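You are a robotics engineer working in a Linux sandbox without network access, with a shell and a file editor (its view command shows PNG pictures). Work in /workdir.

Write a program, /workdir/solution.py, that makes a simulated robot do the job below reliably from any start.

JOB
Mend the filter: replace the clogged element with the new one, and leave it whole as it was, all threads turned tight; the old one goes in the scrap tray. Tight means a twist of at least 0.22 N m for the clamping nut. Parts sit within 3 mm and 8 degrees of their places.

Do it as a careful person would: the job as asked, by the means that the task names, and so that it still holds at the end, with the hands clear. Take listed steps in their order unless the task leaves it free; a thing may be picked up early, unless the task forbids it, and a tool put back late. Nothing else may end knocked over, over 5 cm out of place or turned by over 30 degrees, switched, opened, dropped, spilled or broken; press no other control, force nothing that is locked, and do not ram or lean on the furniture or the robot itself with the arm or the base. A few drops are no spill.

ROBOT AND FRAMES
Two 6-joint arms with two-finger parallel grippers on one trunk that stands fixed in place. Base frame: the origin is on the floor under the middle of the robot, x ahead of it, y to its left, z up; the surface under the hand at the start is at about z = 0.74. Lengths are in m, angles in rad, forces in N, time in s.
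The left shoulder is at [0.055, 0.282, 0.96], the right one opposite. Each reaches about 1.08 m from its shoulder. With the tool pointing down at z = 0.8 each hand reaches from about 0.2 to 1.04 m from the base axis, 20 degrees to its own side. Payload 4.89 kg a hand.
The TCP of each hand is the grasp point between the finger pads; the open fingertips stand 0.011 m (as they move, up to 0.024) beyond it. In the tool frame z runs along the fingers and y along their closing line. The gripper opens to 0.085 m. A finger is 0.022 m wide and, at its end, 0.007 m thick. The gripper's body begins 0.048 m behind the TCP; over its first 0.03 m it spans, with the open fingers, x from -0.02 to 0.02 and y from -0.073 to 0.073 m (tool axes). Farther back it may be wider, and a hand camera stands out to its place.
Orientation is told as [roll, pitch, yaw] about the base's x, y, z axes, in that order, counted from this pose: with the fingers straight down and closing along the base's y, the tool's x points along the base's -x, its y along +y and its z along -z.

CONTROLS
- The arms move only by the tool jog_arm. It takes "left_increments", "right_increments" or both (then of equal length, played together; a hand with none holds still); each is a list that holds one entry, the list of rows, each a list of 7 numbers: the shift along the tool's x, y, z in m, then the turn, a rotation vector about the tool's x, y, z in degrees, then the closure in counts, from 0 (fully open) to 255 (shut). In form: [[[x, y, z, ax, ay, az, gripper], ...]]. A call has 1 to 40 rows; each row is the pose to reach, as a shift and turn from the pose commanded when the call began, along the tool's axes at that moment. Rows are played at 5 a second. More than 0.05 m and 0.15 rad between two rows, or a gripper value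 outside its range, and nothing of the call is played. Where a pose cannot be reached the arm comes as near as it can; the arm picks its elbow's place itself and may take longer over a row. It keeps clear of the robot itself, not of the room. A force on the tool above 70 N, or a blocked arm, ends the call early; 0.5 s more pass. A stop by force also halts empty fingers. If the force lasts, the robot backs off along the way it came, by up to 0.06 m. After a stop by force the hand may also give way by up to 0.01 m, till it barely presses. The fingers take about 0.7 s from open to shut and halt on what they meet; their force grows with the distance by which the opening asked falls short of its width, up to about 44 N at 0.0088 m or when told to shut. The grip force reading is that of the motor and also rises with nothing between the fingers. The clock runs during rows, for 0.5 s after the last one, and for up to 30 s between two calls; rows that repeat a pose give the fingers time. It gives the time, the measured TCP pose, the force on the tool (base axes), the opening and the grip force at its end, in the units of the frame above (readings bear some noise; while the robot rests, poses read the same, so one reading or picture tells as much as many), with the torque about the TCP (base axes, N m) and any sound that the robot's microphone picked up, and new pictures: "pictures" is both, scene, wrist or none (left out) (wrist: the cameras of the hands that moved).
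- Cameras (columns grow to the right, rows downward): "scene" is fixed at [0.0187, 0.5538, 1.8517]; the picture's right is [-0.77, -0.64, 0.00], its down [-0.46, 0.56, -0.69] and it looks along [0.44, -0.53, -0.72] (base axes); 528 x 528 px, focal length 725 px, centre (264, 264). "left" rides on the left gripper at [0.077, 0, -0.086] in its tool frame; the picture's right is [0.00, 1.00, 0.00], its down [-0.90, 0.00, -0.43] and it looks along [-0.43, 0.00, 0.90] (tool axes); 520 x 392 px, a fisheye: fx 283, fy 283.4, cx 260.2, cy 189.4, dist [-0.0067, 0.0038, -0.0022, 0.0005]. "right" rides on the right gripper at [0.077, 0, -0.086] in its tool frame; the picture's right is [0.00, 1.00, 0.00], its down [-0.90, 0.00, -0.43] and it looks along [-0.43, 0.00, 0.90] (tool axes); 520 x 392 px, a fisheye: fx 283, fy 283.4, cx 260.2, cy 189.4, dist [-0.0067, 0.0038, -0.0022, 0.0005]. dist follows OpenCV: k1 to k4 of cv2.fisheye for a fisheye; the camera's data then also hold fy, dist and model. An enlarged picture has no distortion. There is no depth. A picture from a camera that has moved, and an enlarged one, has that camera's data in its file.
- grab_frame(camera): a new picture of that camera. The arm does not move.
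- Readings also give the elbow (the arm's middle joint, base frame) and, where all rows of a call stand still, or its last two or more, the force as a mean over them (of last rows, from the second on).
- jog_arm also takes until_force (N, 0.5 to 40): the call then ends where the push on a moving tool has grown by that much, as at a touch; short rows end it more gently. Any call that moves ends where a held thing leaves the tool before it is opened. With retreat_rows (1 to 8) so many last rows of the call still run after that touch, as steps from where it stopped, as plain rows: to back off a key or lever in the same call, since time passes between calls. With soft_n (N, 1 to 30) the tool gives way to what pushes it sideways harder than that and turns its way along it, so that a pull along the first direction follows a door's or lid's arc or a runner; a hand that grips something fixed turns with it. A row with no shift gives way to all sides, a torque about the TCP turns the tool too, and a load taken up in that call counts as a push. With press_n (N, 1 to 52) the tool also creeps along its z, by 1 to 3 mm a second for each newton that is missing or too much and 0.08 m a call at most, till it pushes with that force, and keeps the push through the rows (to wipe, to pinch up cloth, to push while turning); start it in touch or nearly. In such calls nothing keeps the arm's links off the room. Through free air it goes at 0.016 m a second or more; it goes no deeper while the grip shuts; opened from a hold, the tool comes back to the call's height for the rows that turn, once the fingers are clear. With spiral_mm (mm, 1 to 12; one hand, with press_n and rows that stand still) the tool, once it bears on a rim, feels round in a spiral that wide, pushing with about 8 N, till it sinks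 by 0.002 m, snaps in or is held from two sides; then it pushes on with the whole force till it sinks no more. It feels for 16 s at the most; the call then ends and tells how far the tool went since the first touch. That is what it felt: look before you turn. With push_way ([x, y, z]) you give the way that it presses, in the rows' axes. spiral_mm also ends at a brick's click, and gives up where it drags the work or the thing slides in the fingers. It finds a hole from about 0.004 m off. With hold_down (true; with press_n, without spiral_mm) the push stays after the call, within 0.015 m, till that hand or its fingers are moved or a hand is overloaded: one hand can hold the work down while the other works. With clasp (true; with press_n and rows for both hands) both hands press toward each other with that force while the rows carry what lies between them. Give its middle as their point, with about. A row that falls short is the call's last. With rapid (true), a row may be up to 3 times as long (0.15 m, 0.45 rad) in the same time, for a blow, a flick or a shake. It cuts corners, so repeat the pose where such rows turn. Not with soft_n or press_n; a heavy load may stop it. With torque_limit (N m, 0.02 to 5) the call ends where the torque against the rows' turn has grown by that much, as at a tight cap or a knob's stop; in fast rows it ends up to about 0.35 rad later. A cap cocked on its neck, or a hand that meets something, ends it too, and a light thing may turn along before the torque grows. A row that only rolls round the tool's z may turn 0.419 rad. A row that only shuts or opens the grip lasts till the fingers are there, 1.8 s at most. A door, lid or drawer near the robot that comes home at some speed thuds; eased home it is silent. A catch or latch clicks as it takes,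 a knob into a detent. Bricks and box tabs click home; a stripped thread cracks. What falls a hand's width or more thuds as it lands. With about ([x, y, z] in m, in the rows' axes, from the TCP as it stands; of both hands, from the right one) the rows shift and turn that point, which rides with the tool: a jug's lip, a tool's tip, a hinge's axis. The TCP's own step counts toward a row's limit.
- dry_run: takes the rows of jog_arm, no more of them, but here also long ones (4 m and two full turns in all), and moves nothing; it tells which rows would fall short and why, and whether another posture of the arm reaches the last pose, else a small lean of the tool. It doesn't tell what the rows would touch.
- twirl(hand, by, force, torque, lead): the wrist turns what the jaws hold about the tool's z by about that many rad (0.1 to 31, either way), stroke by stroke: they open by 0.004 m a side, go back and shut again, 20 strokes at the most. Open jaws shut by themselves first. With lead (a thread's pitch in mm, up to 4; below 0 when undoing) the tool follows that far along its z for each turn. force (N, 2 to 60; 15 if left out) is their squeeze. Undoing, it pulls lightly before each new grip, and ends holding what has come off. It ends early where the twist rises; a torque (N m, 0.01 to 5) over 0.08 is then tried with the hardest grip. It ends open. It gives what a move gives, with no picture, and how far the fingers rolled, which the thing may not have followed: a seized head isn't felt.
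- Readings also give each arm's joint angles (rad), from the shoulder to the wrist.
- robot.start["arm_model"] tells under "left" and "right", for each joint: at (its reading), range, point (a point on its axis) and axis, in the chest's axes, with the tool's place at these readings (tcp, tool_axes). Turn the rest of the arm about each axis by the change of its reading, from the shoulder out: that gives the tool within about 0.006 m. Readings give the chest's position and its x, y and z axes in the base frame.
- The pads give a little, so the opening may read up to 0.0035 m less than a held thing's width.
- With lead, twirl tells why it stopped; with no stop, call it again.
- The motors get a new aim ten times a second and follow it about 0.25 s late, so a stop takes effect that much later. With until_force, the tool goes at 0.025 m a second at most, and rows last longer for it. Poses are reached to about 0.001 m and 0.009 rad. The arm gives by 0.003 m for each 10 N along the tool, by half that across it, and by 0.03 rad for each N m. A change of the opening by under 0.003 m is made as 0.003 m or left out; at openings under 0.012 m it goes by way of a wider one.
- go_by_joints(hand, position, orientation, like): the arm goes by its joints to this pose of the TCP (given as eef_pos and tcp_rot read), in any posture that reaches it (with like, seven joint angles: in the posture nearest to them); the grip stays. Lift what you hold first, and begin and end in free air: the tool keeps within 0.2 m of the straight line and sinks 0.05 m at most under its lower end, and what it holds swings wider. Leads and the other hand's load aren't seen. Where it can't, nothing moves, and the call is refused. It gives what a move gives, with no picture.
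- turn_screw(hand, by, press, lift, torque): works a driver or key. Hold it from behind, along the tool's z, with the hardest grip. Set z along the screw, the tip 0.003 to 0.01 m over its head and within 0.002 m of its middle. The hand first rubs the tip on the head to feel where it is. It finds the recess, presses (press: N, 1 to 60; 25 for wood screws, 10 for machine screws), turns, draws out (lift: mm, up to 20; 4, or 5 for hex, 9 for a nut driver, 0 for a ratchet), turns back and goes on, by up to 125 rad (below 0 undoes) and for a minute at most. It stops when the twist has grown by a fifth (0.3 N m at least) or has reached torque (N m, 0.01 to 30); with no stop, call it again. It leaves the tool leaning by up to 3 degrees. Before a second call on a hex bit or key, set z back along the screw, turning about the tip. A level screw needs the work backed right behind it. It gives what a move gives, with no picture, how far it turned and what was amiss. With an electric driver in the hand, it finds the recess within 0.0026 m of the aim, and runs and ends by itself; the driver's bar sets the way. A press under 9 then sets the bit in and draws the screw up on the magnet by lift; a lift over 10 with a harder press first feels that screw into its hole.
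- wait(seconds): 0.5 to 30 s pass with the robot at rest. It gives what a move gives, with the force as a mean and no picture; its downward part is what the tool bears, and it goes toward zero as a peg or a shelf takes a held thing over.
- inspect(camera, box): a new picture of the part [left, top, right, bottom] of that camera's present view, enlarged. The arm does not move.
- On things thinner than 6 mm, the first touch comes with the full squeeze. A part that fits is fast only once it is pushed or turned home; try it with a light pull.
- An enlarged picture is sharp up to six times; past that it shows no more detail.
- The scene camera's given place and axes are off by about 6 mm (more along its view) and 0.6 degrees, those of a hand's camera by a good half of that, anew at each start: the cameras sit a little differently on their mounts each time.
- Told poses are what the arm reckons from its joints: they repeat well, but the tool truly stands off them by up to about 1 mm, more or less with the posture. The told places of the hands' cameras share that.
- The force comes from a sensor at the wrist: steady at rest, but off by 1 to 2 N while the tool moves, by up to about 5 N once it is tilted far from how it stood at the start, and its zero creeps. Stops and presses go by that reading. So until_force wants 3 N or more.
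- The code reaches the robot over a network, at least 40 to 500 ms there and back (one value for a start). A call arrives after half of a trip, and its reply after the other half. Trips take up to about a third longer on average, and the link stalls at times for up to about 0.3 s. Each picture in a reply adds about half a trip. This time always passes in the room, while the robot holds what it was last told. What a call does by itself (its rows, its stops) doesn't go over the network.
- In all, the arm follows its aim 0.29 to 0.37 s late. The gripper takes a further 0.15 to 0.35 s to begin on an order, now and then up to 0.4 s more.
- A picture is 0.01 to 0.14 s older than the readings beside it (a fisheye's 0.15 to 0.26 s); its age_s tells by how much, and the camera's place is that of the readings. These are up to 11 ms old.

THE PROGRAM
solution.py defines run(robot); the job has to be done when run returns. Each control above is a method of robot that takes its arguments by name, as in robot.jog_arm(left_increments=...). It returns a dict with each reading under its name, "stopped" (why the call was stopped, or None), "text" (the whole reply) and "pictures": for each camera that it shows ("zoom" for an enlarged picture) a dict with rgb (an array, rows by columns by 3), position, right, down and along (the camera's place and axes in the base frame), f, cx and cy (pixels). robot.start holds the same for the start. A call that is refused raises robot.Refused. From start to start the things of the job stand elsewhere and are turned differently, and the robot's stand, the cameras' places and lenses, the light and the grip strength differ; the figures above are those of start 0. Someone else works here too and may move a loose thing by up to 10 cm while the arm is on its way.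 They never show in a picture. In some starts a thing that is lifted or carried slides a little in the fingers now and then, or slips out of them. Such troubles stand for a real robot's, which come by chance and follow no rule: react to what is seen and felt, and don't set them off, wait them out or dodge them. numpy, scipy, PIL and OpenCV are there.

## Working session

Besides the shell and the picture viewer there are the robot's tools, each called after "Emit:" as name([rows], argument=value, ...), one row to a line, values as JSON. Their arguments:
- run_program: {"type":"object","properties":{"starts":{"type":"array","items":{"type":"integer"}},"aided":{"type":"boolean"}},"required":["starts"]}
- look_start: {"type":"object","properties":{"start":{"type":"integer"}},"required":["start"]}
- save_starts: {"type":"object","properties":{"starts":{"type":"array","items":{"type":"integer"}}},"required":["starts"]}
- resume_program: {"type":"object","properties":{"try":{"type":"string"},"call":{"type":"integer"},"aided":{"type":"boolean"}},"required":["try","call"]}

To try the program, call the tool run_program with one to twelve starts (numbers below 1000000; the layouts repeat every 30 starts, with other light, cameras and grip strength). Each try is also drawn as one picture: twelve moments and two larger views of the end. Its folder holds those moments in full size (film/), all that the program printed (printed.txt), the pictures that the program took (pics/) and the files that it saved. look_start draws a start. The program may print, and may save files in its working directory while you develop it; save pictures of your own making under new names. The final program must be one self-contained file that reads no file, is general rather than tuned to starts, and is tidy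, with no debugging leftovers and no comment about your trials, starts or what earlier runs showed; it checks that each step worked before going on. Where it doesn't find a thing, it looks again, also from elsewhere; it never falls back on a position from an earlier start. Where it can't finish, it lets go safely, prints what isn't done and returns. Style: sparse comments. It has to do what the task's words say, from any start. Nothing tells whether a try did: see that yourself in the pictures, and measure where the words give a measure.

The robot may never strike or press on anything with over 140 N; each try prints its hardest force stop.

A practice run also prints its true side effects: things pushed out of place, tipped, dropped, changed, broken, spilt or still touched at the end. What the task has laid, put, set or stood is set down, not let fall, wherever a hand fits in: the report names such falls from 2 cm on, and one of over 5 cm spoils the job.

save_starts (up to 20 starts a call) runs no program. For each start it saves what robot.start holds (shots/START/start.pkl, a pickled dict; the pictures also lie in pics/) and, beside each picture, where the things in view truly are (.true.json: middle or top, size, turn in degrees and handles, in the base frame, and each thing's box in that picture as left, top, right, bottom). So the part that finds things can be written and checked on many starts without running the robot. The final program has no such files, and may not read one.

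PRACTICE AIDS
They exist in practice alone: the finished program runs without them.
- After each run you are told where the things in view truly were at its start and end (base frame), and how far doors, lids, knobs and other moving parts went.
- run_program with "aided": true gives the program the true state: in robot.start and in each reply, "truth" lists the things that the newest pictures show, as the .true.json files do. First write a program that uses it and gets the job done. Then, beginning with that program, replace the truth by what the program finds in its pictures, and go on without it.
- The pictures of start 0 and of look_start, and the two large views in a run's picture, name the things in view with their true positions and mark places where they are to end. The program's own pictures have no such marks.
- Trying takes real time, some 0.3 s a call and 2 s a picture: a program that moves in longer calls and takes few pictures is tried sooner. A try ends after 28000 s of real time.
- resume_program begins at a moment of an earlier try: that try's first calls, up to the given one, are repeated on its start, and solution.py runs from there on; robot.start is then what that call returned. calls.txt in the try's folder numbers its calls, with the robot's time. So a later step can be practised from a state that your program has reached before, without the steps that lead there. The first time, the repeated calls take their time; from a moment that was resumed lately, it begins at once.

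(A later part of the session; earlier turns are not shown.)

```bash
cd /workdir && cat src/d_world.py src/e_hand.py
```

```text
# ---------------------------------------------------------------- the things on the table

def border(half_x, half_y, z, step):
    return np.vstack([grid(spaced(half_x, step), [-half_y, half_y], [z]),
                      grid([-half_x, half_x], spaced(half_y, step), [z])])


class Fixture:
    """A thing that stands on the table. Its marks are points of its own frame with the colour seen there."""

    MARKS, YAWS = [], spaced(np.pi / 2, 0.13)

    def __init__(self, origin, yaw):
        self.origin, self.yaw, self.frame = origin, yaw, turn(EZ * yaw)

    def local(self, points):
        return (points - self.origin) @ self.frame

    @classmethod
    def find(cls, views, around, reach):
        """The best match within reach of a place on the table, and its score."""
        origin, yaw = around, 0.0
        for step, yaws in ((0.01, cls.YAWS), (0.004, cls.YAWS), (0.0015, None)):
            origins = origin + grid(spaced(reach, step), spaced(reach, step), [0])
            yaws = yaw + spaced(0.08, 0.016) if yaws is None else yaws
            scores = cls.scores(views, origins, yaws, step)
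            i, j = np.unravel_index(scores.argmax(), scores.shape)
            origin, yaw, reach = origins[j], yaws[i], 2.5 * step
        return cls(origin, yaw), float(scores.max())

    @classmethod
    def scores(cls, views, origins, yaws, step):
        product = 1.0
        for colour, points in cls.MARKS:
            sums = np.zeros((len(yaws), len(origins), 2))
            for view in views:
                blur = 0.4 * step * view.scale(origins.mean(axis=0)) + 0.7
                image = cv2.GaussianBlur(np.dstack([view.colour(colour), view.open]), (0, 0), blur)
                for i, yaw in enumerate(yaws):
                    sums[i] += sample(image, view.project(origins[:, None] + points @ turn(EZ * yaw).T)).mean(axis=1)
            product = product * (sums[..., 0] + 0.05) / (sums[..., 1] + 0.15)
        return product ** (1 / len(cls.MARKS))


class Filter(Fixture):
    PLATE, BLOCK, ROD, NUT_SEAT = 0.0066, 0.042, 0.161, 0.145
    MARKS = [('green', np.vstack([circle(0.02, z, 4) for z in (0.06, 0.085, 0.11)])),
             ('black', circle(0.012, 0.17, 6)),
             ('teal', np.vstack([grid([-0.041, 0.041], spaced(0.04, 0.04), [PLATE]),
                                 grid([-0.02, 0.02], [-0.062, 0.062], [PLATE])])),
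             ('wood', border(0.056, 0.078, 0, 0.04))]

    def distance(self, points):
        q = self.local(points)
        r = np.hypot(q[..., 0], q[..., 1])
        return np.minimum.reduce([box_distance(q, 0, [0.046, 0.068, 0.008]),
                                  box_distance(q, 0, [0.033, 0.033, self.BLOCK]),
                                  box_distance(q, 0, [0.01, 0.062, 0.034]),
                                  box_distance(np.abs(q), [0.036, 0.058, 0], [0.007, 0.007, 0.014]),
                                  np.maximum(r - 0.022, q[..., 2] - 0.048),
                                  np.maximum(r - 0.01, q[..., 2] - 0.056),
                                  np.maximum(r - 0.004, q[..., 2] - self.ROD)])

    def edges(self, eye):
        """The edges of the plate, its bolts, the cover and the nut while the filter is whole."""
        cover, nut = Body(COVER, self.origin + EZ * self.BLOCK), Body(NUT, self.origin + EZ * self.NUT_SEAT)
        points, tangents = [], []
        for sign in (-1, 1):
            for out, along, half, length in ((EX, EY, 0.046, 0.062), (EY, EX, 0.068, 0.04)):
                z = self.PLATE if sign * self.local(eye) @ out < half else 0
                points.append(sign * half * out + z * EZ + spaced(length, 0.002)[:, None] * along)
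                tangents.append(np.tile(along, (len(points[-1]), 1)))
            for y in (-0.058, 0.058):
                points.append([sign * 0.036, y, 0] + circle(0.0071, 0.0089, 32))
                tangents.append(np.cross(EZ, circle(1, 0, 32)))
        plate = self.origin + np.vstack(points) @ self.frame.T, np.vstack(tangents) @ self.frame.T
        points, tangents = (np.vstack(rows) for rows in zip(plate, cover.edges(eye), nut.edges(eye)))
        seen = in_sight(points, eye, lambda p: np.minimum.reduce([
            box_distance(self.local(p), EZ * 0.028, [0.033, 0.033, 0.014]), cover.distance(p), nut.distance(p)]))
        return points[seen], tangents[seen]


class Tray(Fixture):
    FLOOR, RIM = 0.004, 0.035
    MARKS = [('red', border(0.05, 0.065, RIM, 0.03)), ('red', border(0.045, 0.06, FLOOR, 0.03)),
             ('wood', border(0.066, 0.081, RIM / 2, 0.03))]

    def distance(self, points):
        q = self.local(points)
        return np.maximum(box_distance(q, 0, [0.056, 0.071, self.RIM]),
                          -box_distance(q, EZ * (1 + self.FLOOR), [0.049, 0.064, 1]))

    def holds(self, body):
        return box_distance(self.local(at_height(body.middle, body.lowest())), 0, [0.05, 0.065, 0.02]) < 0


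class Leaflet(Fixture):
    """An A-frame card; its origin is the middle of its front edge."""

    YAWS = spaced(0.6, 0.1)
    SLOPE = np.array([0.124, 0, 0.265])
    MARKS = [('white', grid([0], spaced(0.2, 0.04), [0]) + SLOPE * 0.04),
             ('white', grid([-0.204, 0.204], [0.05, 0.15, 0.25]) @ [EY, SLOPE]),
             ('wood', grid([-0.008], spaced(0.2, 0.04), [0])),
             ('wood', grid([0, 0.01], [-0.22, 0.22], [0]))]

    def distance(self, points):
        q = self.local(points)
        front = q @ unit(np.cross(self.SLOPE, EY))
        return np.maximum.reduce([front, q[..., 0] - 0.195, np.abs(q[..., 1]) - 0.21, q[..., 2] - self.SLOPE[2]]) - 0.003


class Corner:
    """The walls behind the bench and to its right. The filter is bolted to the bench, so it tells where they are."""

    def __init__(self, filter_):
        self.back, self.right = filter_.origin[:2] + [0.38, -0.61]

    def distance(self, points):
        return np.minimum(self.back - points[..., 0], points[..., 1] - self.right)


class Part:
    """A loose part. It is gripped within its band of heights, that deep beyond the TCP when taken from above."""

    def __init__(self, name, shape, colour, seat, band, depth, tilts):
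        self.name, self.shape, self.colour = name, shape, colour
        self.seat, self.band, self.depth = seat, band, depth
        self.tilts = np.radians(tilts)
        self.two_ended = 180 not in tilts
        self.width = 2 * shape.radius
        self.body = None


class Bench:
    """What is known of the table and the things on it."""

    def __init__(self):
        self.table = TABLE_ABOUT
        self.filter = self.tray = self.leaflet = self.corner = None
        self.nut = Part('clamping nut', NUT, 'black', Filter.NUT_SEAT, (0.0165, 0.0165), 0.011, (0, 50, 90, 180))
        self.washer = Part('sealing washer', WASHER, 'steel', 0.136, (0.0045, 0.0045), 0.021, (0, 90))
        self.cover = Part('cover', COVER, 'green', Filter.BLOCK, (0.02, 0.074), 0.009, (0, 90, 180))
        self.retainer = Part('retainer', RETAINER, 'brown', 0.106, (0.011, 0.011), 0.02, (0, 90, 143, 180))
        self.old = Part('clogged element', ELEMENT, 'brown', 0.048, (0.012, 0.053), 0.02, (0, 90))
        self.new = Part('new element', ELEMENT, 'steel', 0.048, (0.012, 0.053), 0.02, (0, 90))
        self.parts = [self.nut, self.washer, self.cover, self.retainer, self.old, self.new]

    def seated(self, part):
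        return Body(part.shape, self.filter.origin + EZ * part.seat)

    def on_rod(self, body):
        off = body.foot - self.filter.origin
        return norm(off[:2]) < 0.008 and off[2] > 0.03 and body.tilt < 0.5

    def things(self, but=None):
        bodies = [part.body for part in self.parts if part is not but]
        return [thing for thing in (self.filter, self.tray, self.leaflet, self.corner, *bodies) if thing is not None]

    def distance(self, points, but=None):
        """How far the points are from the nearest thing on the table."""
        return np.minimum.reduce([np.ones(points.shape[:-1])] + [thing.distance(points) for thing in self.things(but)])

    def room(self, points):
        """The least clearance of these points; the table may come a little nearer than the things."""
        return min(self.distance(points).min(), points[..., 2].min() - self.table + 0.003)

    def bears(self, body, part):
        """Whether a body could rest like that: on something, and in nothing."""
        points = body.skin()[0]
        gap = min(self.distance(points, but=part).min(), body.lowest() - self.table)
        return -0.005 < gap < 0.005


# ---------------------------------------------------------------- the arms


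def fingertip(width):
    """How far the fingertips stand beyond the TCP at that opening."""
    return np.sqrt(0.057 ** 2 - (width / 2 - 0.005) ** 2) - 0.0328


def hand_points(width):
    """Points on the gripper and its camera, in the tool frame."""
    y, tip = width / 2, fingertip(width)
    finger = np.vstack([box_skin([-0.011, y, tip - 0.022], [0.011, y + 0.008, tip], 0.006),
                        box_skin([-0.012, y, tip - 0.042], [0.012, y + 0.016, tip - 0.028], 0.008),
                        box_skin([-0.02, y + 0.004, -0.078], [0.02, y + 0.031, tip - 0.05], 0.014)])
    return np.vstack([finger, finger * [1, -1, 1],
                      box_skin([-0.02, -0.04, -0.068], [0.02, 0.04, -0.048], 0.01),
                      *(circle(0.04, z, 16) for z in np.linspace(-0.07, -0.16, 6)),
                      box_skin([-0.056, -0.015, -0.12], [-0.04, 0.015, -0.085], 0.018),
                      box_skin([0.045, -0.014, -0.113], [0.098, 0.014, -0.079], 0.014)])


class Pose:
    def __init__(self, position, rotation):
        self.position, self.rotation = np.array(position, float), rotation
        self.pointing = rotation[:, 2]

    def shifted(self, shift):
        return Pose(self.position + shift, self.rotation)

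    def backed(self, distance):
        return self.shifted(-distance * self.pointing)

    def at_height(self, z):
        return Pose(at_height(self.position, z), self.rotation)

    def place(self, points):
        return self.position + points @ self.rotation.T

    def carry(self, body):
        return body.moved(self.position, self.rotation)

    def relate(self, body):
        return body.moved(-self.position).moved(0.0, self.rotation.T)

    def turn_to(self, other):
        return norm(turn_vector(self.rotation.T @ other.rotation))

    def steps_to(self, goal, step, long_way=False):
        """Evenly spaced poses up to the goal; the tool swings the short way and rolls either way round."""
        swing = turn_vector(turn_onto(self.pointing, goal.pointing))
        roll = turn_vector((turn(swing) @ self.rotation).T @ goal.rotation)[2]
        roll -= long_way * np.copysign(2 * np.pi, roll)
        shift = goal.position - self.position
        count = int(max(norm(shift) / step, np.hypot(norm(swing), roll) / 0.13)) + 1
        return [Pose(self.position + shift * s, turn(swing * s) @ self.rotation @ turn(EZ * roll * s))
                for s in np.arange(1, count + 1) / count]


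def pose_holding(held, rotation, foot):
    """The tool pose that has the held body's foot at that point."""
    return Pose(foot - rotation @ held.foot, rotation)


class Chain:
    """An arm's joints: which poses it reaches, and where its links then are."""

    def __init__(self, model, start):
        origin, frame = np.array(start['chest position']), np.array(start['chest axes'])
        self.used = [i for i, axis in enumerate(model['axis']) if norm(axis) > 0.5]
        self.rest, self.range, points, axes = (np.array(model[k])[self.used] for k in ('at', 'range', 'point', 'axis'))
        self.points, self.axes = origin + points @ frame, unit(axes @ frame)
        self.tcp, self.tool = origin + np.array(model['tcp']) @ frame, (np.array(model['tool_axes']) @ frame).T

    def forward(self, angles):
        rotation, shift, points, axes = np.eye(3), np.zeros(3), [], []
        for point, axis, angle in zip(self.points, self.axes, angles - self.rest):
            points.append(rotation @ point + shift)
            axes.append(rotation @ axis)
            rotation = rotation @ turn(axis * angle)
            shift = points[-1] - rotation @ point
        return np.array(points), np.array(axes), Pose(rotation @ self.tcp + shift, rotation @ self.tool)

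    def solve(self, angles, goal):
        """The angles next to these that reach the goal well away from a singular posture, or None."""
        for _ in range(20):
            points, axes, pose = self.forward(angles)
            error = np.r_[goal.position - pose.position, 0.3 * turn_vector(goal.rotation @ pose.rotation.T)]
            jacobian = np.c_[np.cross(axes, pose.position - points), 0.3 * axes].T
            if norm(error) < 2 * MM:
                within = (np.abs(angles - self.range.mean(axis=1)) < np.ptp(self.range, axis=1) / 2 + 0.01).all()
                return angles if within and np.linalg.svd(jacobian, compute_uv=False)[-1] > 0.035 else None
            step = np.linalg.solve(jacobian.T @ jacobian + 2e-4 * np.eye(len(angles)), jacobian.T @ error)
            angles = angles + step / max(1.0, np.abs(step).max() / 0.5)
        return None

    def links(self, angles):
        """The middles of balls, 0.06 m in radius, that hold the arm from its elbow to its wrist."""
        points, axes, pose = self.forward(angles)
        line = [points[2], points[3], points[4], pose.backed(0.245).position, pose.backed(0.19).position]
        return np.vstack([np.linspace(a, b, 6) for a, b in zip(line, line[1:])])


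class Arm:
    """One arm with its gripper and camera. Its bias takes the positions it tells to those of the bench."""

    def __init__(self, robot, side):
        self.robot, self.side = robot, side
        self.chain = Chain(robot.start['arm_model'][side], robot.start)
        self.home = Pose([0.42, 0.42 if side == 'left' else -0.32, 1.12], down())
        self.mount, self.bias, self.wood = np.zeros(6), np.zeros(3), None
        self.part = self.held = None
        self.grip = 0
        self.read(robot.start)
        self.aim = self.first_pose = self.pose
        self.at_home = np.vstack([self.chain.links(self.chain.solve(self.angles, self.home)),
                                  self.home.place(grid([0, 0.06], [0], [-0.03, -0.1]))])
        self.lens = View(robot.start['pictures'][side], self.mount)

    def read(self, reply):
        def reading(name):
            return np.array(reply[f'{self.side}_{name}'])

        rotation = Rotation.from_euler('xyz', reading('tcp_rot')).as_matrix() @ down()
        self.pose = Pose(reading('eef_pos') + self.bias, rotation)
        self.angles = reading('joint angles')[self.chain.used]
        self.width = float(reading('width'))
        self.stopped = reply['stopped'] or ''
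        return reply

    def play(self, poses, opening=None, **options):
        """Go through the poses, and tell whether the arm got to the end unstopped."""
        if opening is not None:
            self.grip = int(np.clip(round(255 * (1 - opening / 0.085)), 0, 255))
        while poses:
            rows = []
            for pose in poses[:40]:
                shift = self.aim.rotation.T @ (pose.position - self.aim.position)
                rotation = turn_vector(self.aim.rotation.T @ pose.rotation)
                if norm(rotation) > 2.9:
                    break
                rows.append([*map(float, shift), *map(float, np.degrees(rotation)), self.grip])
            self.read(self.robot.jog_arm(**{f'{self.side}_increments': [rows]}, **options))
            self.aim, poses = poses[len(rows) - 1], poses[len(rows):]
            if self.aim.turn_to(self.pose) > 0.015:
                self.aim = Pose(self.aim.position, self.pose.rotation)
            if self.stopped or norm(self.aim.position - self.pose.position) > 0.004:
                short, self.aim = not self.stopped, Pose(self.pose.position, self.aim.rotation)
                self.stopped = 'it fell short' if short else self.stopped
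                break
        if self.part and (self.width < self.part.width - 0.006 or 'left the tool' in self.stopped):
            raise Setback(f'the {self.part.name} slipped out of the fingers')
        return not self.stopped

    def go(self, goal, step=0.04, opening=None, **options):
        poses = self.aim.steps_to(goal, step)
        return self.play(poses + [poses[-1]] * ('until_force' not in options), opening, **options)

    def shift(self, shift, step=0.02, **options):
        return self.go(self.aim.shifted(shift), step, **options)

    def roll(self, angle, rows, **options):
        start = self.aim
        return self.play([Pose(start.position, start.rotation @ turn(EZ * angle * (row + 1) / rows))
                          for row in range(rows)], **options)

    def settle(self, goal, tolerance=0.45 * MM):
        """Go to a nearby pose and take out what is left of the error."""
        self.go(goal, 0.02)
        for _ in range(4):
            error = goal.position - self.pose.position
            tilt = turn_vector(turn_onto(self.pose.pointing, goal.pointing))
            if norm(error[:2]) < tolerance and abs(error[2]) < 2 * tolerance and norm(tilt) < 0.008:
                break
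            self.go(Pose(self.aim.position + 0.8 * error, turn(0.8 * tilt) @ self.aim.rotation))

    def set_fingers(self, opening):
        self.play([self.aim] * 3, opening)

    def twirl(self, **options):
        reply = self.read(self.robot.twirl(hand=self.side, force=30, **options))
        self.aim = self.pose
        self.grip = 255 if 'still held' in self.stopped else round(255 * (1 - self.width / 0.085))
        return abs(reply.get('fingers rolled', 0))

    def view_of(self, picture):
        view = View({**picture, 'position': picture['position'] + self.bias}, self.mount, self.wood)
        if view.dist is not None:
            view.block(self.pose.place(hand_points(self.width)), 0.006)
            if self.held:
                view.block(self.pose.carry(self.held).skin()[0], 0.008)
        return view

    def picture(self):
        return self.view_of(self.robot.grab_frame(camera=self.side)['pictures'][self.side])

    def close_up(self, point, half):
        """An enlarged picture of what lies within half a span of the point."""
        self.lens.remount(self.mount)
        point = self.first_pose.place((point - self.pose.position) @ self.pose.rotation)
        reach = np.clip(half * self.lens.scale(point), 45, 190)
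        middle = np.clip(self.lens.project(point), reach, self.lens.size - reach)
        box = [int(x) for x in (*(middle - reach), *(middle + reach))]
        return self.view_of(self.robot.inspect(camera=self.side, box=box)['pictures']['zoom'])
```

```bash
cd /workdir && cat src/f_fit.py src/g_plan.py
```

```text
# ---------------------------------------------------------------- measuring

def blur_for(view, point, step):
    return int(np.clip(round(0.7 * step * view.scale(point)), 2, 7))


def calibrate(views, filter_):
    """The camera's mount and the filter's place, from pictures of it taken from several sides."""
    spread = np.r_[[0.004] * 3, [0.006] * 3, 0.03, 0.03, 1e-5, 0.1]
    state = np.r_[np.zeros(6), filter_.origin, filter_.yaw]
    expected = state.copy()

    def apply():
        for view in views:
            view.remount(state[:6])
        return Filter(state[6:9].copy(), state[9])

    for reach, step in ((0.018, 0.003), (0.006, 0.0015)):
        model, rows, found = apply(), [], []
        shifts = grid(*[spaced(reach, step)] * 3)
        for view in views:
            score = Outline(view, model, model.origin).match(shifts, blur_for(view, model.origin, step))
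            rows.append(np.c_[-view.axes, np.zeros((3, 3)), np.eye(3), np.zeros(3)] / step)
            found.append(shifts[score.argmax()] / step)
        state += robust_step(np.concatenate(found), 3.0, np.vstack(rows), 0, expected - state, spread)
    for reach in (*REACHES, 3):
        model, rows = apply(), []
        for view in views:
            offset, weight, flow = Outline(view, model, view.eye).measure(reach)
            yaw = flow[:, 5] + flow[:, :3] @ np.cross(EZ, view.eye - model.origin)
            rows.append((offset, weight, np.c_[-flow[:, :3] @ view.axes, -flow[:, 3:] @ view.axes, flow[:, :3], yaw]))
        offset, weight, jacobian = (np.concatenate(r) for r in zip(*rows))
        state += robust_step(offset, weight, jacobian, reach, expected - state, spread)
    return state[:6], apply(), agreement(offset, weight)


RESTING = np.array([0.01, 0.01, 0.0007, 0.01, 0.01, 0.3])
STACKED = np.array([0.001, 0.001, 0.004, 0.01, 0.01, 0.01])
FIRM = np.array([0.001, 0.0004, 0.001, 0.006, 0.015, 0.01])
GRIPPED = np.array([0.001, 0.0004, 0.003, 0.01, 0.08, 0.01])
LOOSE = np.array([0.01, 0.01, 0.006, 0.2, 0.2, 0.3])


def refine(body, views, spread, frame, pivot):
    """Move the body till its edges lie on the pictures'; spread is its freedom along and about the frame's axes."""
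    basis, moved = np.kron(np.eye(2), frame), np.zeros(6)
    for reach in REACHES:
        rows = [Outline(view, body, pivot).measure(reach) for view in views]
        offset, weight, flow = (np.concatenate(r) for r in zip(*rows))
        step = robust_step(offset, weight, flow @ basis, reach, -moved, spread)
        shift, rotation = np.split(basis @ step, 2)
        body, pivot, moved = body.moved(shift, turn(rotation), pivot), pivot + shift, moved + step
    return body, agreement(offset, weight)


def colour_share(body, view, colour, shifts=np.zeros((1, 3))):
    """How much of the side that faces the camera has that colour, after each of the shifts."""
    points, normals = body.skin()
    points = points[(normals * unit(view.eye - points)).sum(axis=1) > 0.4]
    return sample(view.colour(colour), view.project(points[::len(points) // 40 + 1] + shifts[:, None])).mean(axis=1)


def fit(part, views, guesses, shifts, step, spread, frame=np.eye(3), pinch=None, count=1):
    """Try each guess at each shift and refine the best few; gives (body, edge score, colour score), best first."""
    ranked = []
    for body in guesses:
        score = sum(Outline(view, body, body.middle).match(shifts, blur_for(view, body.middle, step))
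                    + 0.3 * colour_share(body, view, part.colour, shifts) for view in views)
        ranked.append((score.max(), body.moved(shifts[score.argmax()])))
    found = []
    for _, body in sorted(ranked, key=lambda pair: -pair[0])[:count]:
        pivot = body.middle if pinch is None else body.foot + body.axis * pinch
        body, score = refine(body, views, spread, frame, pivot)
        body = body.reversed() if part.two_ended and pinch is None and body.axis[2] < 0 else body
        found.append((body, score, np.mean([colour_share(body, view, part.colour) for view in views])))
    return sorted(found, key=lambda entry: -entry[1] - 0.2 * entry[2])


def fit_held(part, body, pose, view):
    """Where a held body is: as it was gripped, unless the picture shows that it has slid or swung."""
    closing = pose.rotation[:, 1]
    aside = unit(np.cross(closing, -EZ))
    frame = np.c_[aside, closing, np.cross(aside, closing)]
    pinch = np.clip((pose.backed(-0.012).position - body.foot) @ body.axis, *part.band)
    pivot = body.foot + body.axis * pinch
    firm, firm_score = refine(body, [view], FIRM, frame, pivot)
    guesses = [body.moved(0.0, turn(closing * angle), pivot) for angle in spaced(0.42, 0.06)]
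    shifts = grid(spaced(0.003, 0.001), [0], np.arange(-0.008, 0.02, 0.001)) @ frame.T
    slid, slid_score, _ = fit(part, [view], guesses, shifts, 0.001, GRIPPED, frame, pinch, count=3)[0]
    if slid_score > max(firm_score + 0.05, 0.25):
        return slid
    return firm if firm_score > 0.25 else body


def convincing(edges, colour):
    return edges > 0.33 and colour > 0.08


def blobs(view, part, around, reach):
    """Places near a point, at the height of a lying part, where the part's colour stands out."""
    cell = 0.003
    steps = spaced(reach, cell)
    points = around + EZ * part.shape.radius + grid(steps, steps, [0])
    image = cv2.GaussianBlur(view.colour(part.colour), (0, 0), 1.0)
    share = sample(image, view.project(points)).reshape(len(steps), -1)
    size = 0.7 * part.shape.radius / cell
    strength = ndimage.gaussian_filter(share, size) - ndimage.gaussian_filter(share, 3 * size)
    peaks = (strength == ndimage.maximum_filter(strength, int(3 * size))) & (strength > 0.035)
    return list(zip(strength[peaks], points[peaks.ravel()]))


# ---------------------------------------------------------------- planning

MOST_TILT = np.radians(63)
SLANTS = np.radians([0, 30, 45, 60, 90, 120, 135, 150, 180])
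NEUTRAL = Pose(np.zeros(3), down())


class Planner:
    """Chooses ways, grasps and places that keep clear of the things on the bench."""

    def __init__(self, bench, arms):
        self.bench = bench
        self.other = dict(zip(arms, arms[::-1]))

    def room(self, poses, points):
        return self.bench.room(np.array([pose.place(points) for pose in poses]))

    def follow(self, arm, angles, poses, links=True):
        """The joint angles after these poses; None if one is out of reach or brings a link too near a thing."""
        for pose in poses:
            angles = arm.chain.solve(angles, pose)
            if angles is None or links and not self.links_clear(arm, angles):
                return None
        return angles

    def links_clear(self, arm, angles):
        links = arm.chain.links(angles)
        apart = np.linalg.norm(links[:, None] - self.other[arm].at_home, axis=-1).min()
        return self.bench.room(links) > 0.065 and apart > 0.16

    def reach(self, arm, start, angles, goal):
        """Whether the tool must roll the long way to the goal, and the joint angles there; None if out of reach."""
        for long_way in (False, True):
            there = self.follow(arm, angles, start.steps_to(goal, 0.08, long_way), links=False)
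            if there is not None:
                return (long_way, there) if self.follow(arm, there, [goal]) is not None else None
        return None

    def route(self, arm, goal, opening=None):
        """Poses that lead up, over whatever is in the way, and down to the goal; or None."""
        start, way = arm.aim, self.reach(arm, arm.aim, arm.angles, goal)
        if way is None:
            return None
        points = hand_points(min(max(arm.width, opening or 0), 0.085))
        if arm.held:
            points = np.vstack([points, arm.held.skin()[0][::3]])
        near_start, near_goal = (min(0.018, self.room([pose], points) - 0.003) for pose in (start, goal))
        for height in np.arange(min(start.position[2], goal.position[2]), self.bench.table + 0.5, 0.02):
            up, over = (pose.at_height(max(height, pose.position[2])) for pose in (start, goal))
            swept = np.array([pose.place(points) for pose in up.steps_to(over, 0.025, way[0])])
            low = swept[..., 2].min() < self.bench.table + COVER.height + 0.01
            if self.bench.room(swept) < 0.018 or low and norm((over.position - up.position)[:2]) > 0.03:
                continue
            poses = start.steps_to(up, 0.04) + up.steps_to(over, 0.04, way[0]) + over.steps_to(goal, 0.04)
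            if (self.room(start.steps_to(up, 0.015), points) < near_start
                    or self.room(over.steps_to(goal, 0.015), points) < near_goal):
                return None
            if self.follow(arm, arm.angles, poses) is not None:
                return poses
        return None

    def grasps(self, part, slant):
        """Clear (pose, opening) pairs, best first, with the fingers at that angle to the part's axis."""
        body, options = part.body, []
        pinch = np.interp(slant, np.radians([60, 120]), part.band[::-1])
        depth = part.depth if slant == 0 else 0.011
        shut, (u, v) = hand_points(part.width), across(body.axis)
        opened = {gap: hand_points(part.width + gap) for gap in (0.022, 0.012)}
        ends = [body, body.reversed()] if part.two_ended else [body]
        for end, spin, sign in itertools.product(ends, np.arange(24) * np.pi / 12, (1, -1) if slant else (1,)):
            y = np.cos(spin) * u + np.sin(spin) * v
            z = sign * np.sin(slant) * np.cross(end.axis, y) - np.cos(slant) * end.axis
            if angle_between(z, -EZ) > MOST_TILT:
                continue
            pose = Pose(end.foot + end.axis * pinch - z * depth, np.c_[np.cross(y, z), y, z])
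            sunk = self.bench.table + 1.5 * MM - pose.place(shut)[:, 2].min()
            if sunk > 0.011:
                continue
            for gap, rise in itertools.product(opened, (0, 0.002)):
                grasp = pose.shifted(EZ * (max(sunk, 0) + rise))
                if self.room([grasp.backed(d) for d in (0, 0.015, 0.03, 0.05)], opened[gap]) > 0.003:
                    beside = self.bench.distance(grasp.place(opened[gap]), but=part).min()
                    cost = 0.003 * grasp.turn_to(NEUTRAL) + 0.03 * abs(y[2]) - min(beside, 0.02) - gap
                    options.append((cost, grasp, part.width + gap, end))
                    break
        return [option[1:] for option in sorted(options, key=lambda option: option[0])]

    def landings(self, part, held, spot, near=NEUTRAL, drop=0.001):
        """Clear tool poses that rest the held part on a spot, as upright as the grasp allows."""
        slant = angle_between(held.axis, -EZ)
        axis = EZ if slant < MOST_TILT else EX if slant < np.pi / 2 + MOST_TILT else -EZ
        rotation = turn_onto(held.axis, axis)
        if axis is EX:
            rotation = turn(EX * -np.arctan2(rotation[1, 2], -rotation[2, 2])) @ rotation
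        shut, opened = hand_points(part.width), hand_points(part.width + 0.02)
        turned = [Pose(np.zeros(3), turn(EZ * yaw) @ rotation) for yaw in np.arange(24) * np.pi / 12]
        for pose in sorted(turned, key=near.turn_to):
            body = pose.carry(held)
            pose = pose.shifted(body.resting(spot).foot - body.foot)
            sunk = spot[2] + MM - pose.place(shut)[:, 2].min()
            if sunk < drop and self.bench.distance(body.resting(spot + EZ * 0.02).skin()[0], but=part).min() > 0.008:
                pose = pose.shifted(EZ * max(sunk, 0))
                points = np.array([pose.backed(d).place(opened) for d in (0.005, 0.03, 0.06)])
                if self.bench.distance(points, but=part).min() > 0.005:
                    yield pose

    def spots(self, part, roomy):
        """Free places in front of the filter that both hands reach, best first."""
        origin = self.bench.filter.origin
        spots = origin + grid(np.arange(-0.27, 0.01, 0.02), spaced(0.2, 0.02), [0])
        free = self.bench.distance(spots + EZ * 0.01, but=part)
        cost = np.linalg.norm(spots - origin + [0.15, 0.04, 0], axis=1) + 5 * np.maximum(0.085 + 0.05 * roomy - free, 0)
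        chosen = []
        for i in np.argsort(cost):
            if free[i] > 0.06 and all(norm(spots[i] - other) > 0.06 for other in chosen):
                chosen.append(spots[i])
        return chosen[:8]

    def grasp(self, arms, part):
        """The most upright grasp that an arm can make and from which it can put the part down again."""
        for slant in SLANTS:
            options = self.grasps(part, slant)
            for arm, (pose, opening, end) in itertools.product(arms, options[:12]):
                way = self.reach(arm, arm.aim, arm.angles, pose)
                above_it = pose.backed(standoff(pose, end))
                if way is None or self.route(arm, above_it, opening) is None:
                    continue
                landings = (landing for spot in self.spots(part, slant > 0)[:3]
                            for landing in itertools.islice(self.landings(part, pose.relate(end), spot), 8))
                if any(self.reach(arm, pose, way[1], landing) for landing in landings):
                    part.body = end
                    return arm, pose, opening
        raise Trouble(f'no hand can get at the {part.name}')


def standoff(pose, body):
    """How far the tool backs off from a grasp to have its fingertips well clear of the body."""
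    return 0.045 - ((body.skin()[0] - pose.position) @ pose.pointing).min()
```

```bash
cd /workdir && cat src/h_job.py
```

```text
# ---------------------------------------------------------------- the job

PITCH = 1.25
THREAD_ENGAGED = 0.007
SNUG = 0.15
TWISTS = (0.55, 0.35)


class Job:
    def __init__(self, robot):
        self.robot, self.bench = robot, Bench()
        self.arms = self.right, self.left = Arm(robot, 'right'), Arm(robot, 'left')
        self.plan = Planner(self.bench, self.arms)
        self.last_seen = {}

    # ---- moving

    def arms_for(self, point):
        return [self.left, self.right] if point[1] > 0.12 else [self.right, self.left]

    def travel(self, arm, goal, opening=None):
        """Go to the goal with the other arm out of the way; False if there is no way there."""
        poses = self.plan.route(arm, goal, opening)
        if poses is None:
            return False
        if goal is not arm.home:
            self.go_home(self.plan.other[arm])
        if not arm.play(poses + poses[-1:], opening):
            raise Setback(f'the {arm.side} arm was held up: {arm.stopped}')
        return True

    def go_home(self, arm):
        if norm(arm.pose.position - arm.home.position) > 0.01 and not self.travel(arm, arm.home):
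            arm.go(arm.aim.at_height(arm.home.position[2]))
            self.travel(arm, arm.home)

    def release(self, arm, distance):
        opening = min(arm.width + 0.02, 0.085) if arm.grip == 255 else arm.width
        arm.part = arm.held = None
        arm.set_fingers(opening)
        arm.go(arm.aim.backed(distance), 0.02)

    # ---- looking

    def lookouts(self, near):
        """Pictures from high above a place, then from all round it."""
        for offset in ((-0.06, 0), (0.1, 0), (0.03, 0.18), (0.03, -0.18), (-0.2, 0), (-0.15, 0.28), (-0.15, -0.28),
                       (0.15, 0.3), (0.15, -0.3)):
            stand = at_height(np.clip(near[:2] + offset, [0.36, -0.34], [0.85, 0.45]), self.bench.table + 0.33)
            for arm in self.arms_for(stand):
                if self.travel(arm, Pose(stand, down()), 0.085):
                    yield arm.picture()
                    break

    def survey(self):
        """Find the filter, the tray and the leaflet."""
        bench, arms = self.bench, (self.right, self.left)
        views = [arm.view_of(self.robot.start['pictures'][arm.side]) for arm in arms]
        for arm, view in zip(arms, views):
            pixels = view.project(grid(np.arange(0.3, 0.7, 0.01), spaced(0.4, 0.01), [bench.table]))
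            arm.wood = view.wood = np.median(sample(view.rgb, pixels[sample(view.open, pixels) > 0.99]), axis=0)
        middle = np.array([0.68, 0, bench.table])
        for x, y in ((0.55, 0.18), (0.7, 0.22), (0.45, 0.25), (0.6, 0.32), (None, None)):
            found = [kind.find(views, middle, 0.36) for kind in (Filter, Tray, Leaflet)]
            if min(score for _, score in found) > 0.55 or x is None:
                break
            for arm, side in zip(arms, (-1, 1)):
                arm.go(Pose([x, side * y, bench.table + 0.4], down()))
            views = [arm.picture() for arm in arms]
        bench.filter, bench.tray, bench.leaflet = (thing if score > 0.5 else None for thing, score in found)
        if bench.filter is None or bench.tray is None:
            raise Trouble('the filter or the scrap tray is not to be seen')
        bench.corner = Corner(bench.filter)
        self.note_whole_filter()

    def note_whole_filter(self):
        for part in self.bench.parts:
            if part is not self.bench.new:
                part.body = self.bench.seated(part)

    def gauge(self, arm):
        """Measure how the arm's camera sits and where this arm finds the filter."""
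        bench, filter_ = self.bench, self.bench.filter
        height = Filter.NUT_SEAT + NUT.height
        for rise in (0.04, 0.05, 0.06):
            views = []
            for yaw in (-1.7, 1.7, 0):
                if self.travel(arm, Pose(filter_.origin + EZ * (height + rise), down(yaw)), 0.085):
                    views.append(arm.close_up(filter_.origin + EZ * 0.1, 0.078))
            mount, found, score = calibrate(views, filter_) if len(views) > 1 else (None, None, 0)
            if score > 0.5:
                break
        else:
            raise Trouble(f'the {arm.side} hand cannot make out the filter')
        top = found.origin + EZ * (height + fingertip(0))
        arm.go(Pose(top + EZ * 0.015, down()), opening=0)
        if arm.shift(-EZ * 0.03, 0.0012, until_force=3):
            raise Trouble('the clamping nut is not where it was seen')
        error = arm.pose.position[2] - top[2]
        arm.shift(EZ * 0.03)
        arm.mount = mount + np.r_[EZ * error @ views[-1].told_axes, 0, 0, 0]
        return Filter(found.origin + EZ * error, found.yaw)

    def get_bearings(self):
        bench = self.bench
        self.survey()
        bench.filter = self.gauge(self.left)
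        bench.table = bench.filter.origin[2]
        self.note_whole_filter()
        self.right.bias = bench.filter.origin - self.gauge(self.right).origin
        view = next(self.lookouts(bench.filter.origin))
        for name in ('tray', 'leaflet'):
            thing = getattr(bench, name)
            if thing:
                found, score = thing.find([view], at_height(thing.origin, bench.table), 0.03)
                setattr(bench, name, found if score > 0.6 else thing)

    def confirm(self, arm, part):
        """Look closely at where the part should be and note how it lies; its body is None if it isn't there."""
        body = part.body
        view = arm.close_up(body.middle, part.shape.size + 0.016)
        if self.bench.on_rod(body):
            shifts = grid(spaced(0.003, 0.001), spaced(0.003, 0.001), spaced(0.009, 0.0015))
            guesses, spread = [body], STACKED
        else:
            shifts, spread = grid(spaced(0.014, 0.0014), spaced(0.014, 0.0014), [0]), RESTING
            yaws = spaced(0.24, 0.08) if np.sin(body.tilt) > 0.3 else [0]
            guesses = [body.moved(0.0, turn(EZ * yaw), body.middle) for yaw in yaws]
        found, edges, colour = fit(part, [view], guesses, shifts, 0.0014, spread)[0]
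        self.last_seen[part] = body.middle
        part.body = found if convincing(edges, colour) else None
        return part.body is not None

    def close_ups(self, part, point, height):
        """Enlarged pictures of a place from two sides."""
        views, yaws = [], []
        for rise, arm, yaw in itertools.product((0, 0.05, 0.11, 0.19), self.arms_for(point), (0, 1.3, -1.3, 2.3, -2.3)):
            pose = Pose(at_height(point, height + rise), down(yaw))
            sight = np.linspace(pose.place(np.array([0.077, 0, -0.086])), point, 30)[:-4]
            if (len(views) < 2 and yaw not in yaws and self.plan.room([pose], hand_points(0.085)) > 0.02
                    and self.bench.distance(sight).min() > 0.003 and self.travel(arm, pose, 0.085)):
                views.append(arm.close_up(point, part.shape.size + 0.045))
                yaws.append(yaw)
        return views

    def examine(self, part, point):
        """The part's pose if it rests near that point, in any way; else None."""
        bench, shape = self.bench, part.shape
        views = self.close_ups(part, point, bench.table + 2 * shape.size + 0.06)
        if not views:
            return None
        floors = [0, Filter.PLATE, Filter.BLOCK] if bench.filter.distance(point) < 0.04 else [0]
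        step, eye = max(0.002, shape.size / 16), views[0].eye
        shifts = grid(spaced(0.04, step), spaced(0.04, step), [0])
        for tilts in (part.tilts, np.radians([20, 40, 60, 75] + [105, 120, 140, 160] * (not part.two_ended))):
            guesses = []
            for tilt, floor in itertools.product(tilts, floors):
                count = max(1, round(np.sin(tilt) * np.pi * shape.size / step))
                yaws = np.arange(count) * np.pi / count * (1 if part.two_ended and np.cos(tilt) < 0.01 else 2)
                for yaw in yaws:
                    body = Body(shape, point, level(yaw) * np.sin(tilt) + EZ * np.cos(tilt))
                    body = body.resting(at_height(point, bench.table + floor))
                    along_sight = (point - eye) * (body.middle - point)[2] / (point - eye)[2]
                    guesses.append(body.moved(at_height(along_sight, 0)))
            for body, edges, colour in fit(part, views, guesses, shifts, step, LOOSE, count=8):
                if convincing(edges, colour) and bench.bears(body, part):
                    return self.squared(part, body, views)
        return None

    def squared(self, part, body, views):
        """The body in the stable pose on the table that it is next to, if the pictures agree."""
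        tilt = min(part.tilts, key=lambda stable: abs(stable - body.tilt))
        if abs(tilt - body.tilt) > 0.1 or abs(body.lowest() - self.bench.table) > 0.003:
            return body
        axis = unit(at_height(body.axis, 0)) * np.sin(tilt) + EZ * np.cos(tilt)
        stable = Body(part.shape, body.foot, axis).resting(at_height(body.middle, self.bench.table))
        stable, score = refine(stable, views, RESTING, np.eye(3), stable.middle)
        return stable if score > refine(body, views, LOOSE, np.eye(3), body.middle)[1] - 0.05 else body

    def examine_rod(self, part):
        """The part's pose if it sits or hangs on the rod; else None."""
        seat = self.bench.seated(part)
        tip = self.bench.filter.origin + EZ * Filter.ROD
        views = self.close_ups(part, seat.foot + EZ * part.shape.height, tip[2] + 0.06)
        leans = [np.zeros(3)] + [0.12 * level(a) for a in np.arange(8) * np.pi / 4]
        guesses = [seat.moved(0.0, turn(lean), seat.middle) for lean in leans]
        shifts = grid(spaced(0.006, 0.002), spaced(0.006, 0.002), np.arange(0, 0.04, 0.002))
        for body, edges, colour in fit(part, views, guesses, shifts, 0.002, LOOSE, count=3) if views else ():
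            if convincing(edges, colour) and self.bench.on_rod(body) and body.foot[2] > seat.foot[2] - 0.003:
                return Body(part.shape, body.foot) if body.tilt < 0.05 else body
        return None

    def find(self, part):
        """Search for a part, beginning where it was last seen."""
        bench, tried = self.bench, []
        near = at_height(self.last_seen.get(part, bench.filter.origin + EY * 0.14), bench.table)
        if norm(near - bench.filter.origin) < 0.05:
            part.body = self.examine_rod(part)
        for view in self.lookouts(near) if part.body is None else ():
            ranked = []
            for strength, point in blobs(view, part, near, 0.45):
                sight = np.linspace(view.eye, point, 80)
                behind = [thing for thing in bench.things() if thing.distance(sight).min() < 0.004]
                if (all(thing in (bench.filter, bench.tray) for thing in behind) and 0.2 < point[0] < 1
                        and abs(point[1]) < 0.55 and all(norm(point - other) > 0.025 for other in tried)):
                    ranked.append((strength * 0.3 ** len(behind) * np.exp(-norm(point - near) / 0.3), point))
            for _, point in sorted(ranked, key=lambda pair: -pair[0])[:2]:
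                tried.append(point)
                part.body = self.examine(part, point)
                if part.body:
                    return
        if part.body is None:
            raise Trouble(f'the {part.name} is not to be found')

    def see_held(self, arm):
        """Measure how the part sits in the fingers."""
        body = arm.pose.carry(arm.held)
        view = arm.close_up(body.middle, arm.part.shape.size + 0.012)
        arm.held = arm.pose.relate(fit_held(arm.part, body, arm.pose, view))

    def look_down_on(self, arm, point):
        """A picture from straight above the point, whatever the hand holds; None if there is no way there."""
        for rise, yaw in itertools.product((0.19, 0.25, 0.31), (0, 0.8, -0.8)):
            pose = Pose(point + level(yaw) * 0.06 + EZ * rise, down(yaw))
            points = np.vstack([hand_points(0.085), *([arm.held.skin()[0]] if arm.held else [])])
            if self.plan.room([pose], points) > 0.02 and self.travel(arm, pose):
                return arm.picture()
        return None

    # ---- handling

    def take(self, part, goal):
        """Grip the part and lift it clear, if possible with an arm that reaches the goal."""
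        for _ in range(5):
            if part.body is None:
                self.find(part)
            arms = sorted(self.arms_for(part.body.middle), key=lambda arm: not self.reaches(arm, goal))
            arm, pose, opening = self.plan.grasp(arms, part)
            planned, distance = part.body, standoff(pose, part.body)
            self.travel(arm, pose.backed(distance), opening)
            if not self.confirm(arm, part):
                continue
            body = part.body if part.body.axis @ planned.axis > 0 else part.body.reversed()
            if norm(body.middle - planned.middle) < 0.004 and angle_between(body.axis, planned.axis) < 0.1:
                break
        else:
            raise Setback(f'the {part.name} does not stay in one place')
        rotation = turn_onto(planned.axis, body.axis) if body.tilt > 0.05 else np.eye(3)
        pose = Pose(body.middle + rotation @ (pose.position - planned.middle), rotation @ pose.rotation)
        on_rod = self.bench.on_rod(body)
        arm.settle(pose.backed(distance))
        arrived = arm.shift(pose.pointing * distance, 0.005, until_force=6)
        arrived = arrived or norm(arm.pose.position - pose.position) < 0.003
        if arrived and on_rod and part is self.bench.nut:
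            self.unscrew(arm, pose)
        elif arrived:
            arm.set_fingers(0)
        part.body = None
        if not arrived or abs(arm.width - part.width) > 0.004:
            arm.play([arm.aim] * 3, opening)
            arm.go(arm.aim.backed(distance), 0.02)
            raise Setback(f'the fingers did not get the {part.name}')
        held = pose.relate(body)
        arm.part, arm.held = part, held.moved(-EY * held.middle[1])
        self.lift(arm, on_rod)
        return arm

    def reaches(self, arm, point):
        return self.plan.reach(arm, arm.aim, arm.angles, Pose(point + EZ * 0.25, down())) is not None

    def lift(self, arm, on_rod):
        foot, before = arm.pose.carry(arm.held).foot, arm.aim
        rise = self.bench.filter.origin[2] + Filter.ROD + 0.02 - foot[2] if on_rod else 0.03
        if not arm.shift(EZ * rise, 0.02, until_force=20):
            name = arm.part.name
            arm.go(before, 0.005, until_force=20)
            self.release(arm, 0.06)
            raise Setback(f'the {name} is caught')

    def set_down(self, arm, spot):
        """Rest the held part on the spot and let it go; False if the hand cannot get there."""
        part = arm.part
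        landings = itertools.islice(self.plan.landings(part, arm.held, spot, drop=0.006), 12)
        if not any(self.travel(arm, landing.shifted(EZ * 0.03)) for landing in landings):
            return False
        self.see_held(arm)
        landing = next(self.plan.landings(part, arm.held, spot, arm.aim, drop=0.012), None)
        if landing is None or landing.turn_to(arm.aim) > 0.7:
            return False
        arm.go(landing.shifted(EZ * 0.012), 0.02)
        if arm.shift(-EZ * 0.03, 0.002, until_force=3.5):
            return False
        body = arm.pose.carry(arm.held)
        self.release(arm, standoff(arm.pose, body))
        part.body = body.resting(at_height(body.middle, spot[2]))
        if not self.confirm(arm, part):
            raise Setback(f'the {part.name} did not stay where it was put')
        return True

    def park(self, arm):
        """Put the held part on a bare place of the table."""
        part = arm.part
        for spot in self.plan.spots(part, not is_square(arm.held)):
            view = self.look_down_on(arm, spot)
            if view and is_bare(view, spot) and self.set_down(arm, spot):
                return
        raise Trouble(f'there is no free place for the {part.name}')

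    def find_tray(self, arm):
        bench = self.bench
        for offset in ((0, 0, 0), (0, 0.08, 0.05), (-0.1, 0, 0.05), (0, -0.1, 0.05), (-0.15, 0.1, 0.1)):
            view = self.look_down_on(arm, bench.tray.origin + offset)
            tray, score = Tray.find([view], bench.tray.origin, 0.14) if view else (None, 0)
            if score > 0.62:
                bench.tray = tray
                return tray
        raise Trouble('the scrap tray is not to be found')

    def scrap(self, arm):
        part = arm.part
        if not self.set_down(arm, self.find_tray(arm).origin + EZ * Tray.FLOOR):
            self.park(arm)
        if not self.find_tray(arm).holds(part.body):
            raise Setback(f'the {part.name} is not in the tray')

    def slip_on(self, arm, rest):
        """Lower the held part over the rod until its foot is as high as rest; False if it won't go."""
        origin = self.bench.filter.origin
        foot = origin + EZ * (Filter.ROD + 0.01)
        for _ in range(3):
            if not self.travel(arm, pose_holding(arm.held, down(), foot + EZ * 0.015)):
                return False
            self.see_held(arm)
            if not is_square(arm.held):
                return False
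            arm.settle(pose_holding(arm.held, turn_onto(down() @ arm.held.axis, EZ) @ down(), foot))
            for felt in range(3):
                arm.shift(EZ * (rest - 0.006 - arm.pose.carry(arm.held).foot[2]), 0.004, until_force=6)
                if arm.pose.carry(arm.held).foot[2] < rest + 0.0025:
                    return True
                if felt < 2:
                    arm.play([arm.aim] * 2, press_n=8, spiral_mm=3, push_way=list(map(float, -arm.aim.rotation[2])))
            self.lift(arm, True)
        return False

    def put_on(self, arm):
        """Put the held part in its place on the filter."""
        part, seat = arm.part, self.bench.seated(arm.part)
        is_nut = part is self.bench.nut
        if not self.slip_on(arm, seat.foot[2] + THREAD_ENGAGED * is_nut):
            self.park(arm)
            raise Setback(f'the {part.name} does not go on')
        distance = standoff(arm.pose, arm.pose.carry(arm.held))
        if is_nut:
            self.screw_down(arm)
        self.release(arm, distance)
        part.body = seat
        if not self.confirm(arm, part) or norm(part.body.foot - seat.foot) > 0.002:
            raise Setback(f'the {part.name} is not on its seat')
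        part.body = seat
        if is_nut and not self.tighten(arm):
            raise Setback('the clamping nut does not come tight')

    # ---- the nut

    def unscrew(self, arm, pose):
        turned = 0.0
        for _ in range(8):
            turned += arm.twirl(by=-31, lead=-PITCH, torque=1.0)
            if 'still held' in arm.stopped or 'nothing' in arm.stopped:
                return
            self.follow_nut(arm, pose.position + EZ * min(turned * PITCH * MM / 2 / np.pi, THREAD_ENGAGED))
        raise Trouble('the clamping nut does not come off')

    def screw_down(self, arm):
        start, turned = arm.pose.position, 0.0
        self.last_seen[arm.part] = start
        arm.part = arm.held = None
        for _ in range(8):
            turned += arm.twirl(by=31, lead=PITCH, torque=SNUG)
            if 'twist' in arm.stopped or 'nothing' in arm.stopped:
                return
            self.follow_nut(arm, start - EZ * min(turned * PITCH * MM / 2 / np.pi, THREAD_ENGAGED))

    def follow_nut(self, arm, position):
        arm.settle(Pose(position, turn_onto(arm.aim.pointing, -EZ) @ arm.aim.rotation), 0.7 * MM)

    def tighten(self, arm):
        """Ease the nut, so that the twist is measured from rest, and turn it home slowly; False if it never holds."""
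        nut = self.bench.nut
        grip = Pose(nut.body.foot + EZ * (nut.band[0] + nut.depth), down(0.4))
        if not self.travel(arm, grip.backed(0.035), nut.width + 0.02):
            return False
        arm.settle(grip.backed(0.035))
        arm.shift(-EZ * 0.035, 0.005, until_force=6)
        arm.set_fingers(0)
        arm.roll(-0.4, 5)
        # A weak grip slides before it reaches the first twist, and then still proves the second.
        tight = any(not arm.roll(1.2, 40, torque_limit=twist) and 'torque' in arm.stopped for twist in TWISTS)
        self.release(arm, 0.05)
        return tight

    # ---- the steps

    def bring(self, part, deliver, goal):
        """Take the part and deliver it. A part that lies askew is first stood up; one that is lost is searched for."""
        for _ in range(16):
            try:
                arm = self.take(part, goal)
                if is_square(arm.held) and self.reaches(arm, goal):
                    return deliver(arm)
                self.park(arm)
            except Setback as setback:
                print(f'Trying again: {setback}.')
                self.regain(part)
        raise Trouble(f'the {part.name} could not be brought to its place')

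    def regain(self, part):
        for arm in (self.right, self.left):
            if arm.part and arm.width < part.width - 0.006 or 'left the tool' in arm.stopped:
                self.last_seen[part] = arm.pose.position
                arm.part = arm.held = None
                arm.go(arm.aim.backed(0.06), 0.02)
            elif arm.part:
                self.park(arm)

    def mend(self):
        bench = self.bench
        self.get_bearings()
        self.find(bench.new)
        rod = bench.filter.origin
        for part in (bench.nut, bench.washer, bench.cover, bench.retainer):
            self.bring(part, self.park, rod)
        self.bring(bench.old, self.scrap, bench.tray.origin)
        for part in (bench.new, bench.retainer, bench.cover, bench.washer, bench.nut):
            self.bring(part, self.put_on, rod)

    def let_go(self):
        for arm in self.arms:
            with contextlib.suppress(Setback, self.robot.Refused):
                if arm.part:
                    arm.shift(-EZ * (arm.pose.position[2] - self.bench.table), 0.004, until_force=4)
                    self.release(arm, 0.08)
            arm.part = arm.held = None
            with contextlib.suppress(Setback, self.robot.Refused):
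                self.go_home(arm)


def is_square(held):
    return angle_between(held.axis, -EZ) < 0.3


def is_bare(view, spot):
    points = grid(spaced(0.05, 0.002), spaced(0.05, 0.002), [0])
    pixels = view.project(spot + points[np.linalg.norm(points, axis=1) < 0.05])
    seen = sample(view.open, pixels)
    return seen.mean() > 0.3 and sample(view.colour('wood'), pixels).sum() > 0.97 * seen.sum()


def run(robot):
    job = Job(robot)
    try:
        job.mend()
        print('The filter is mended.')
    except (Trouble, Setback, robot.Refused) as trouble:
        print(f'Not done: {trouble}.')
    job.let_go()
```

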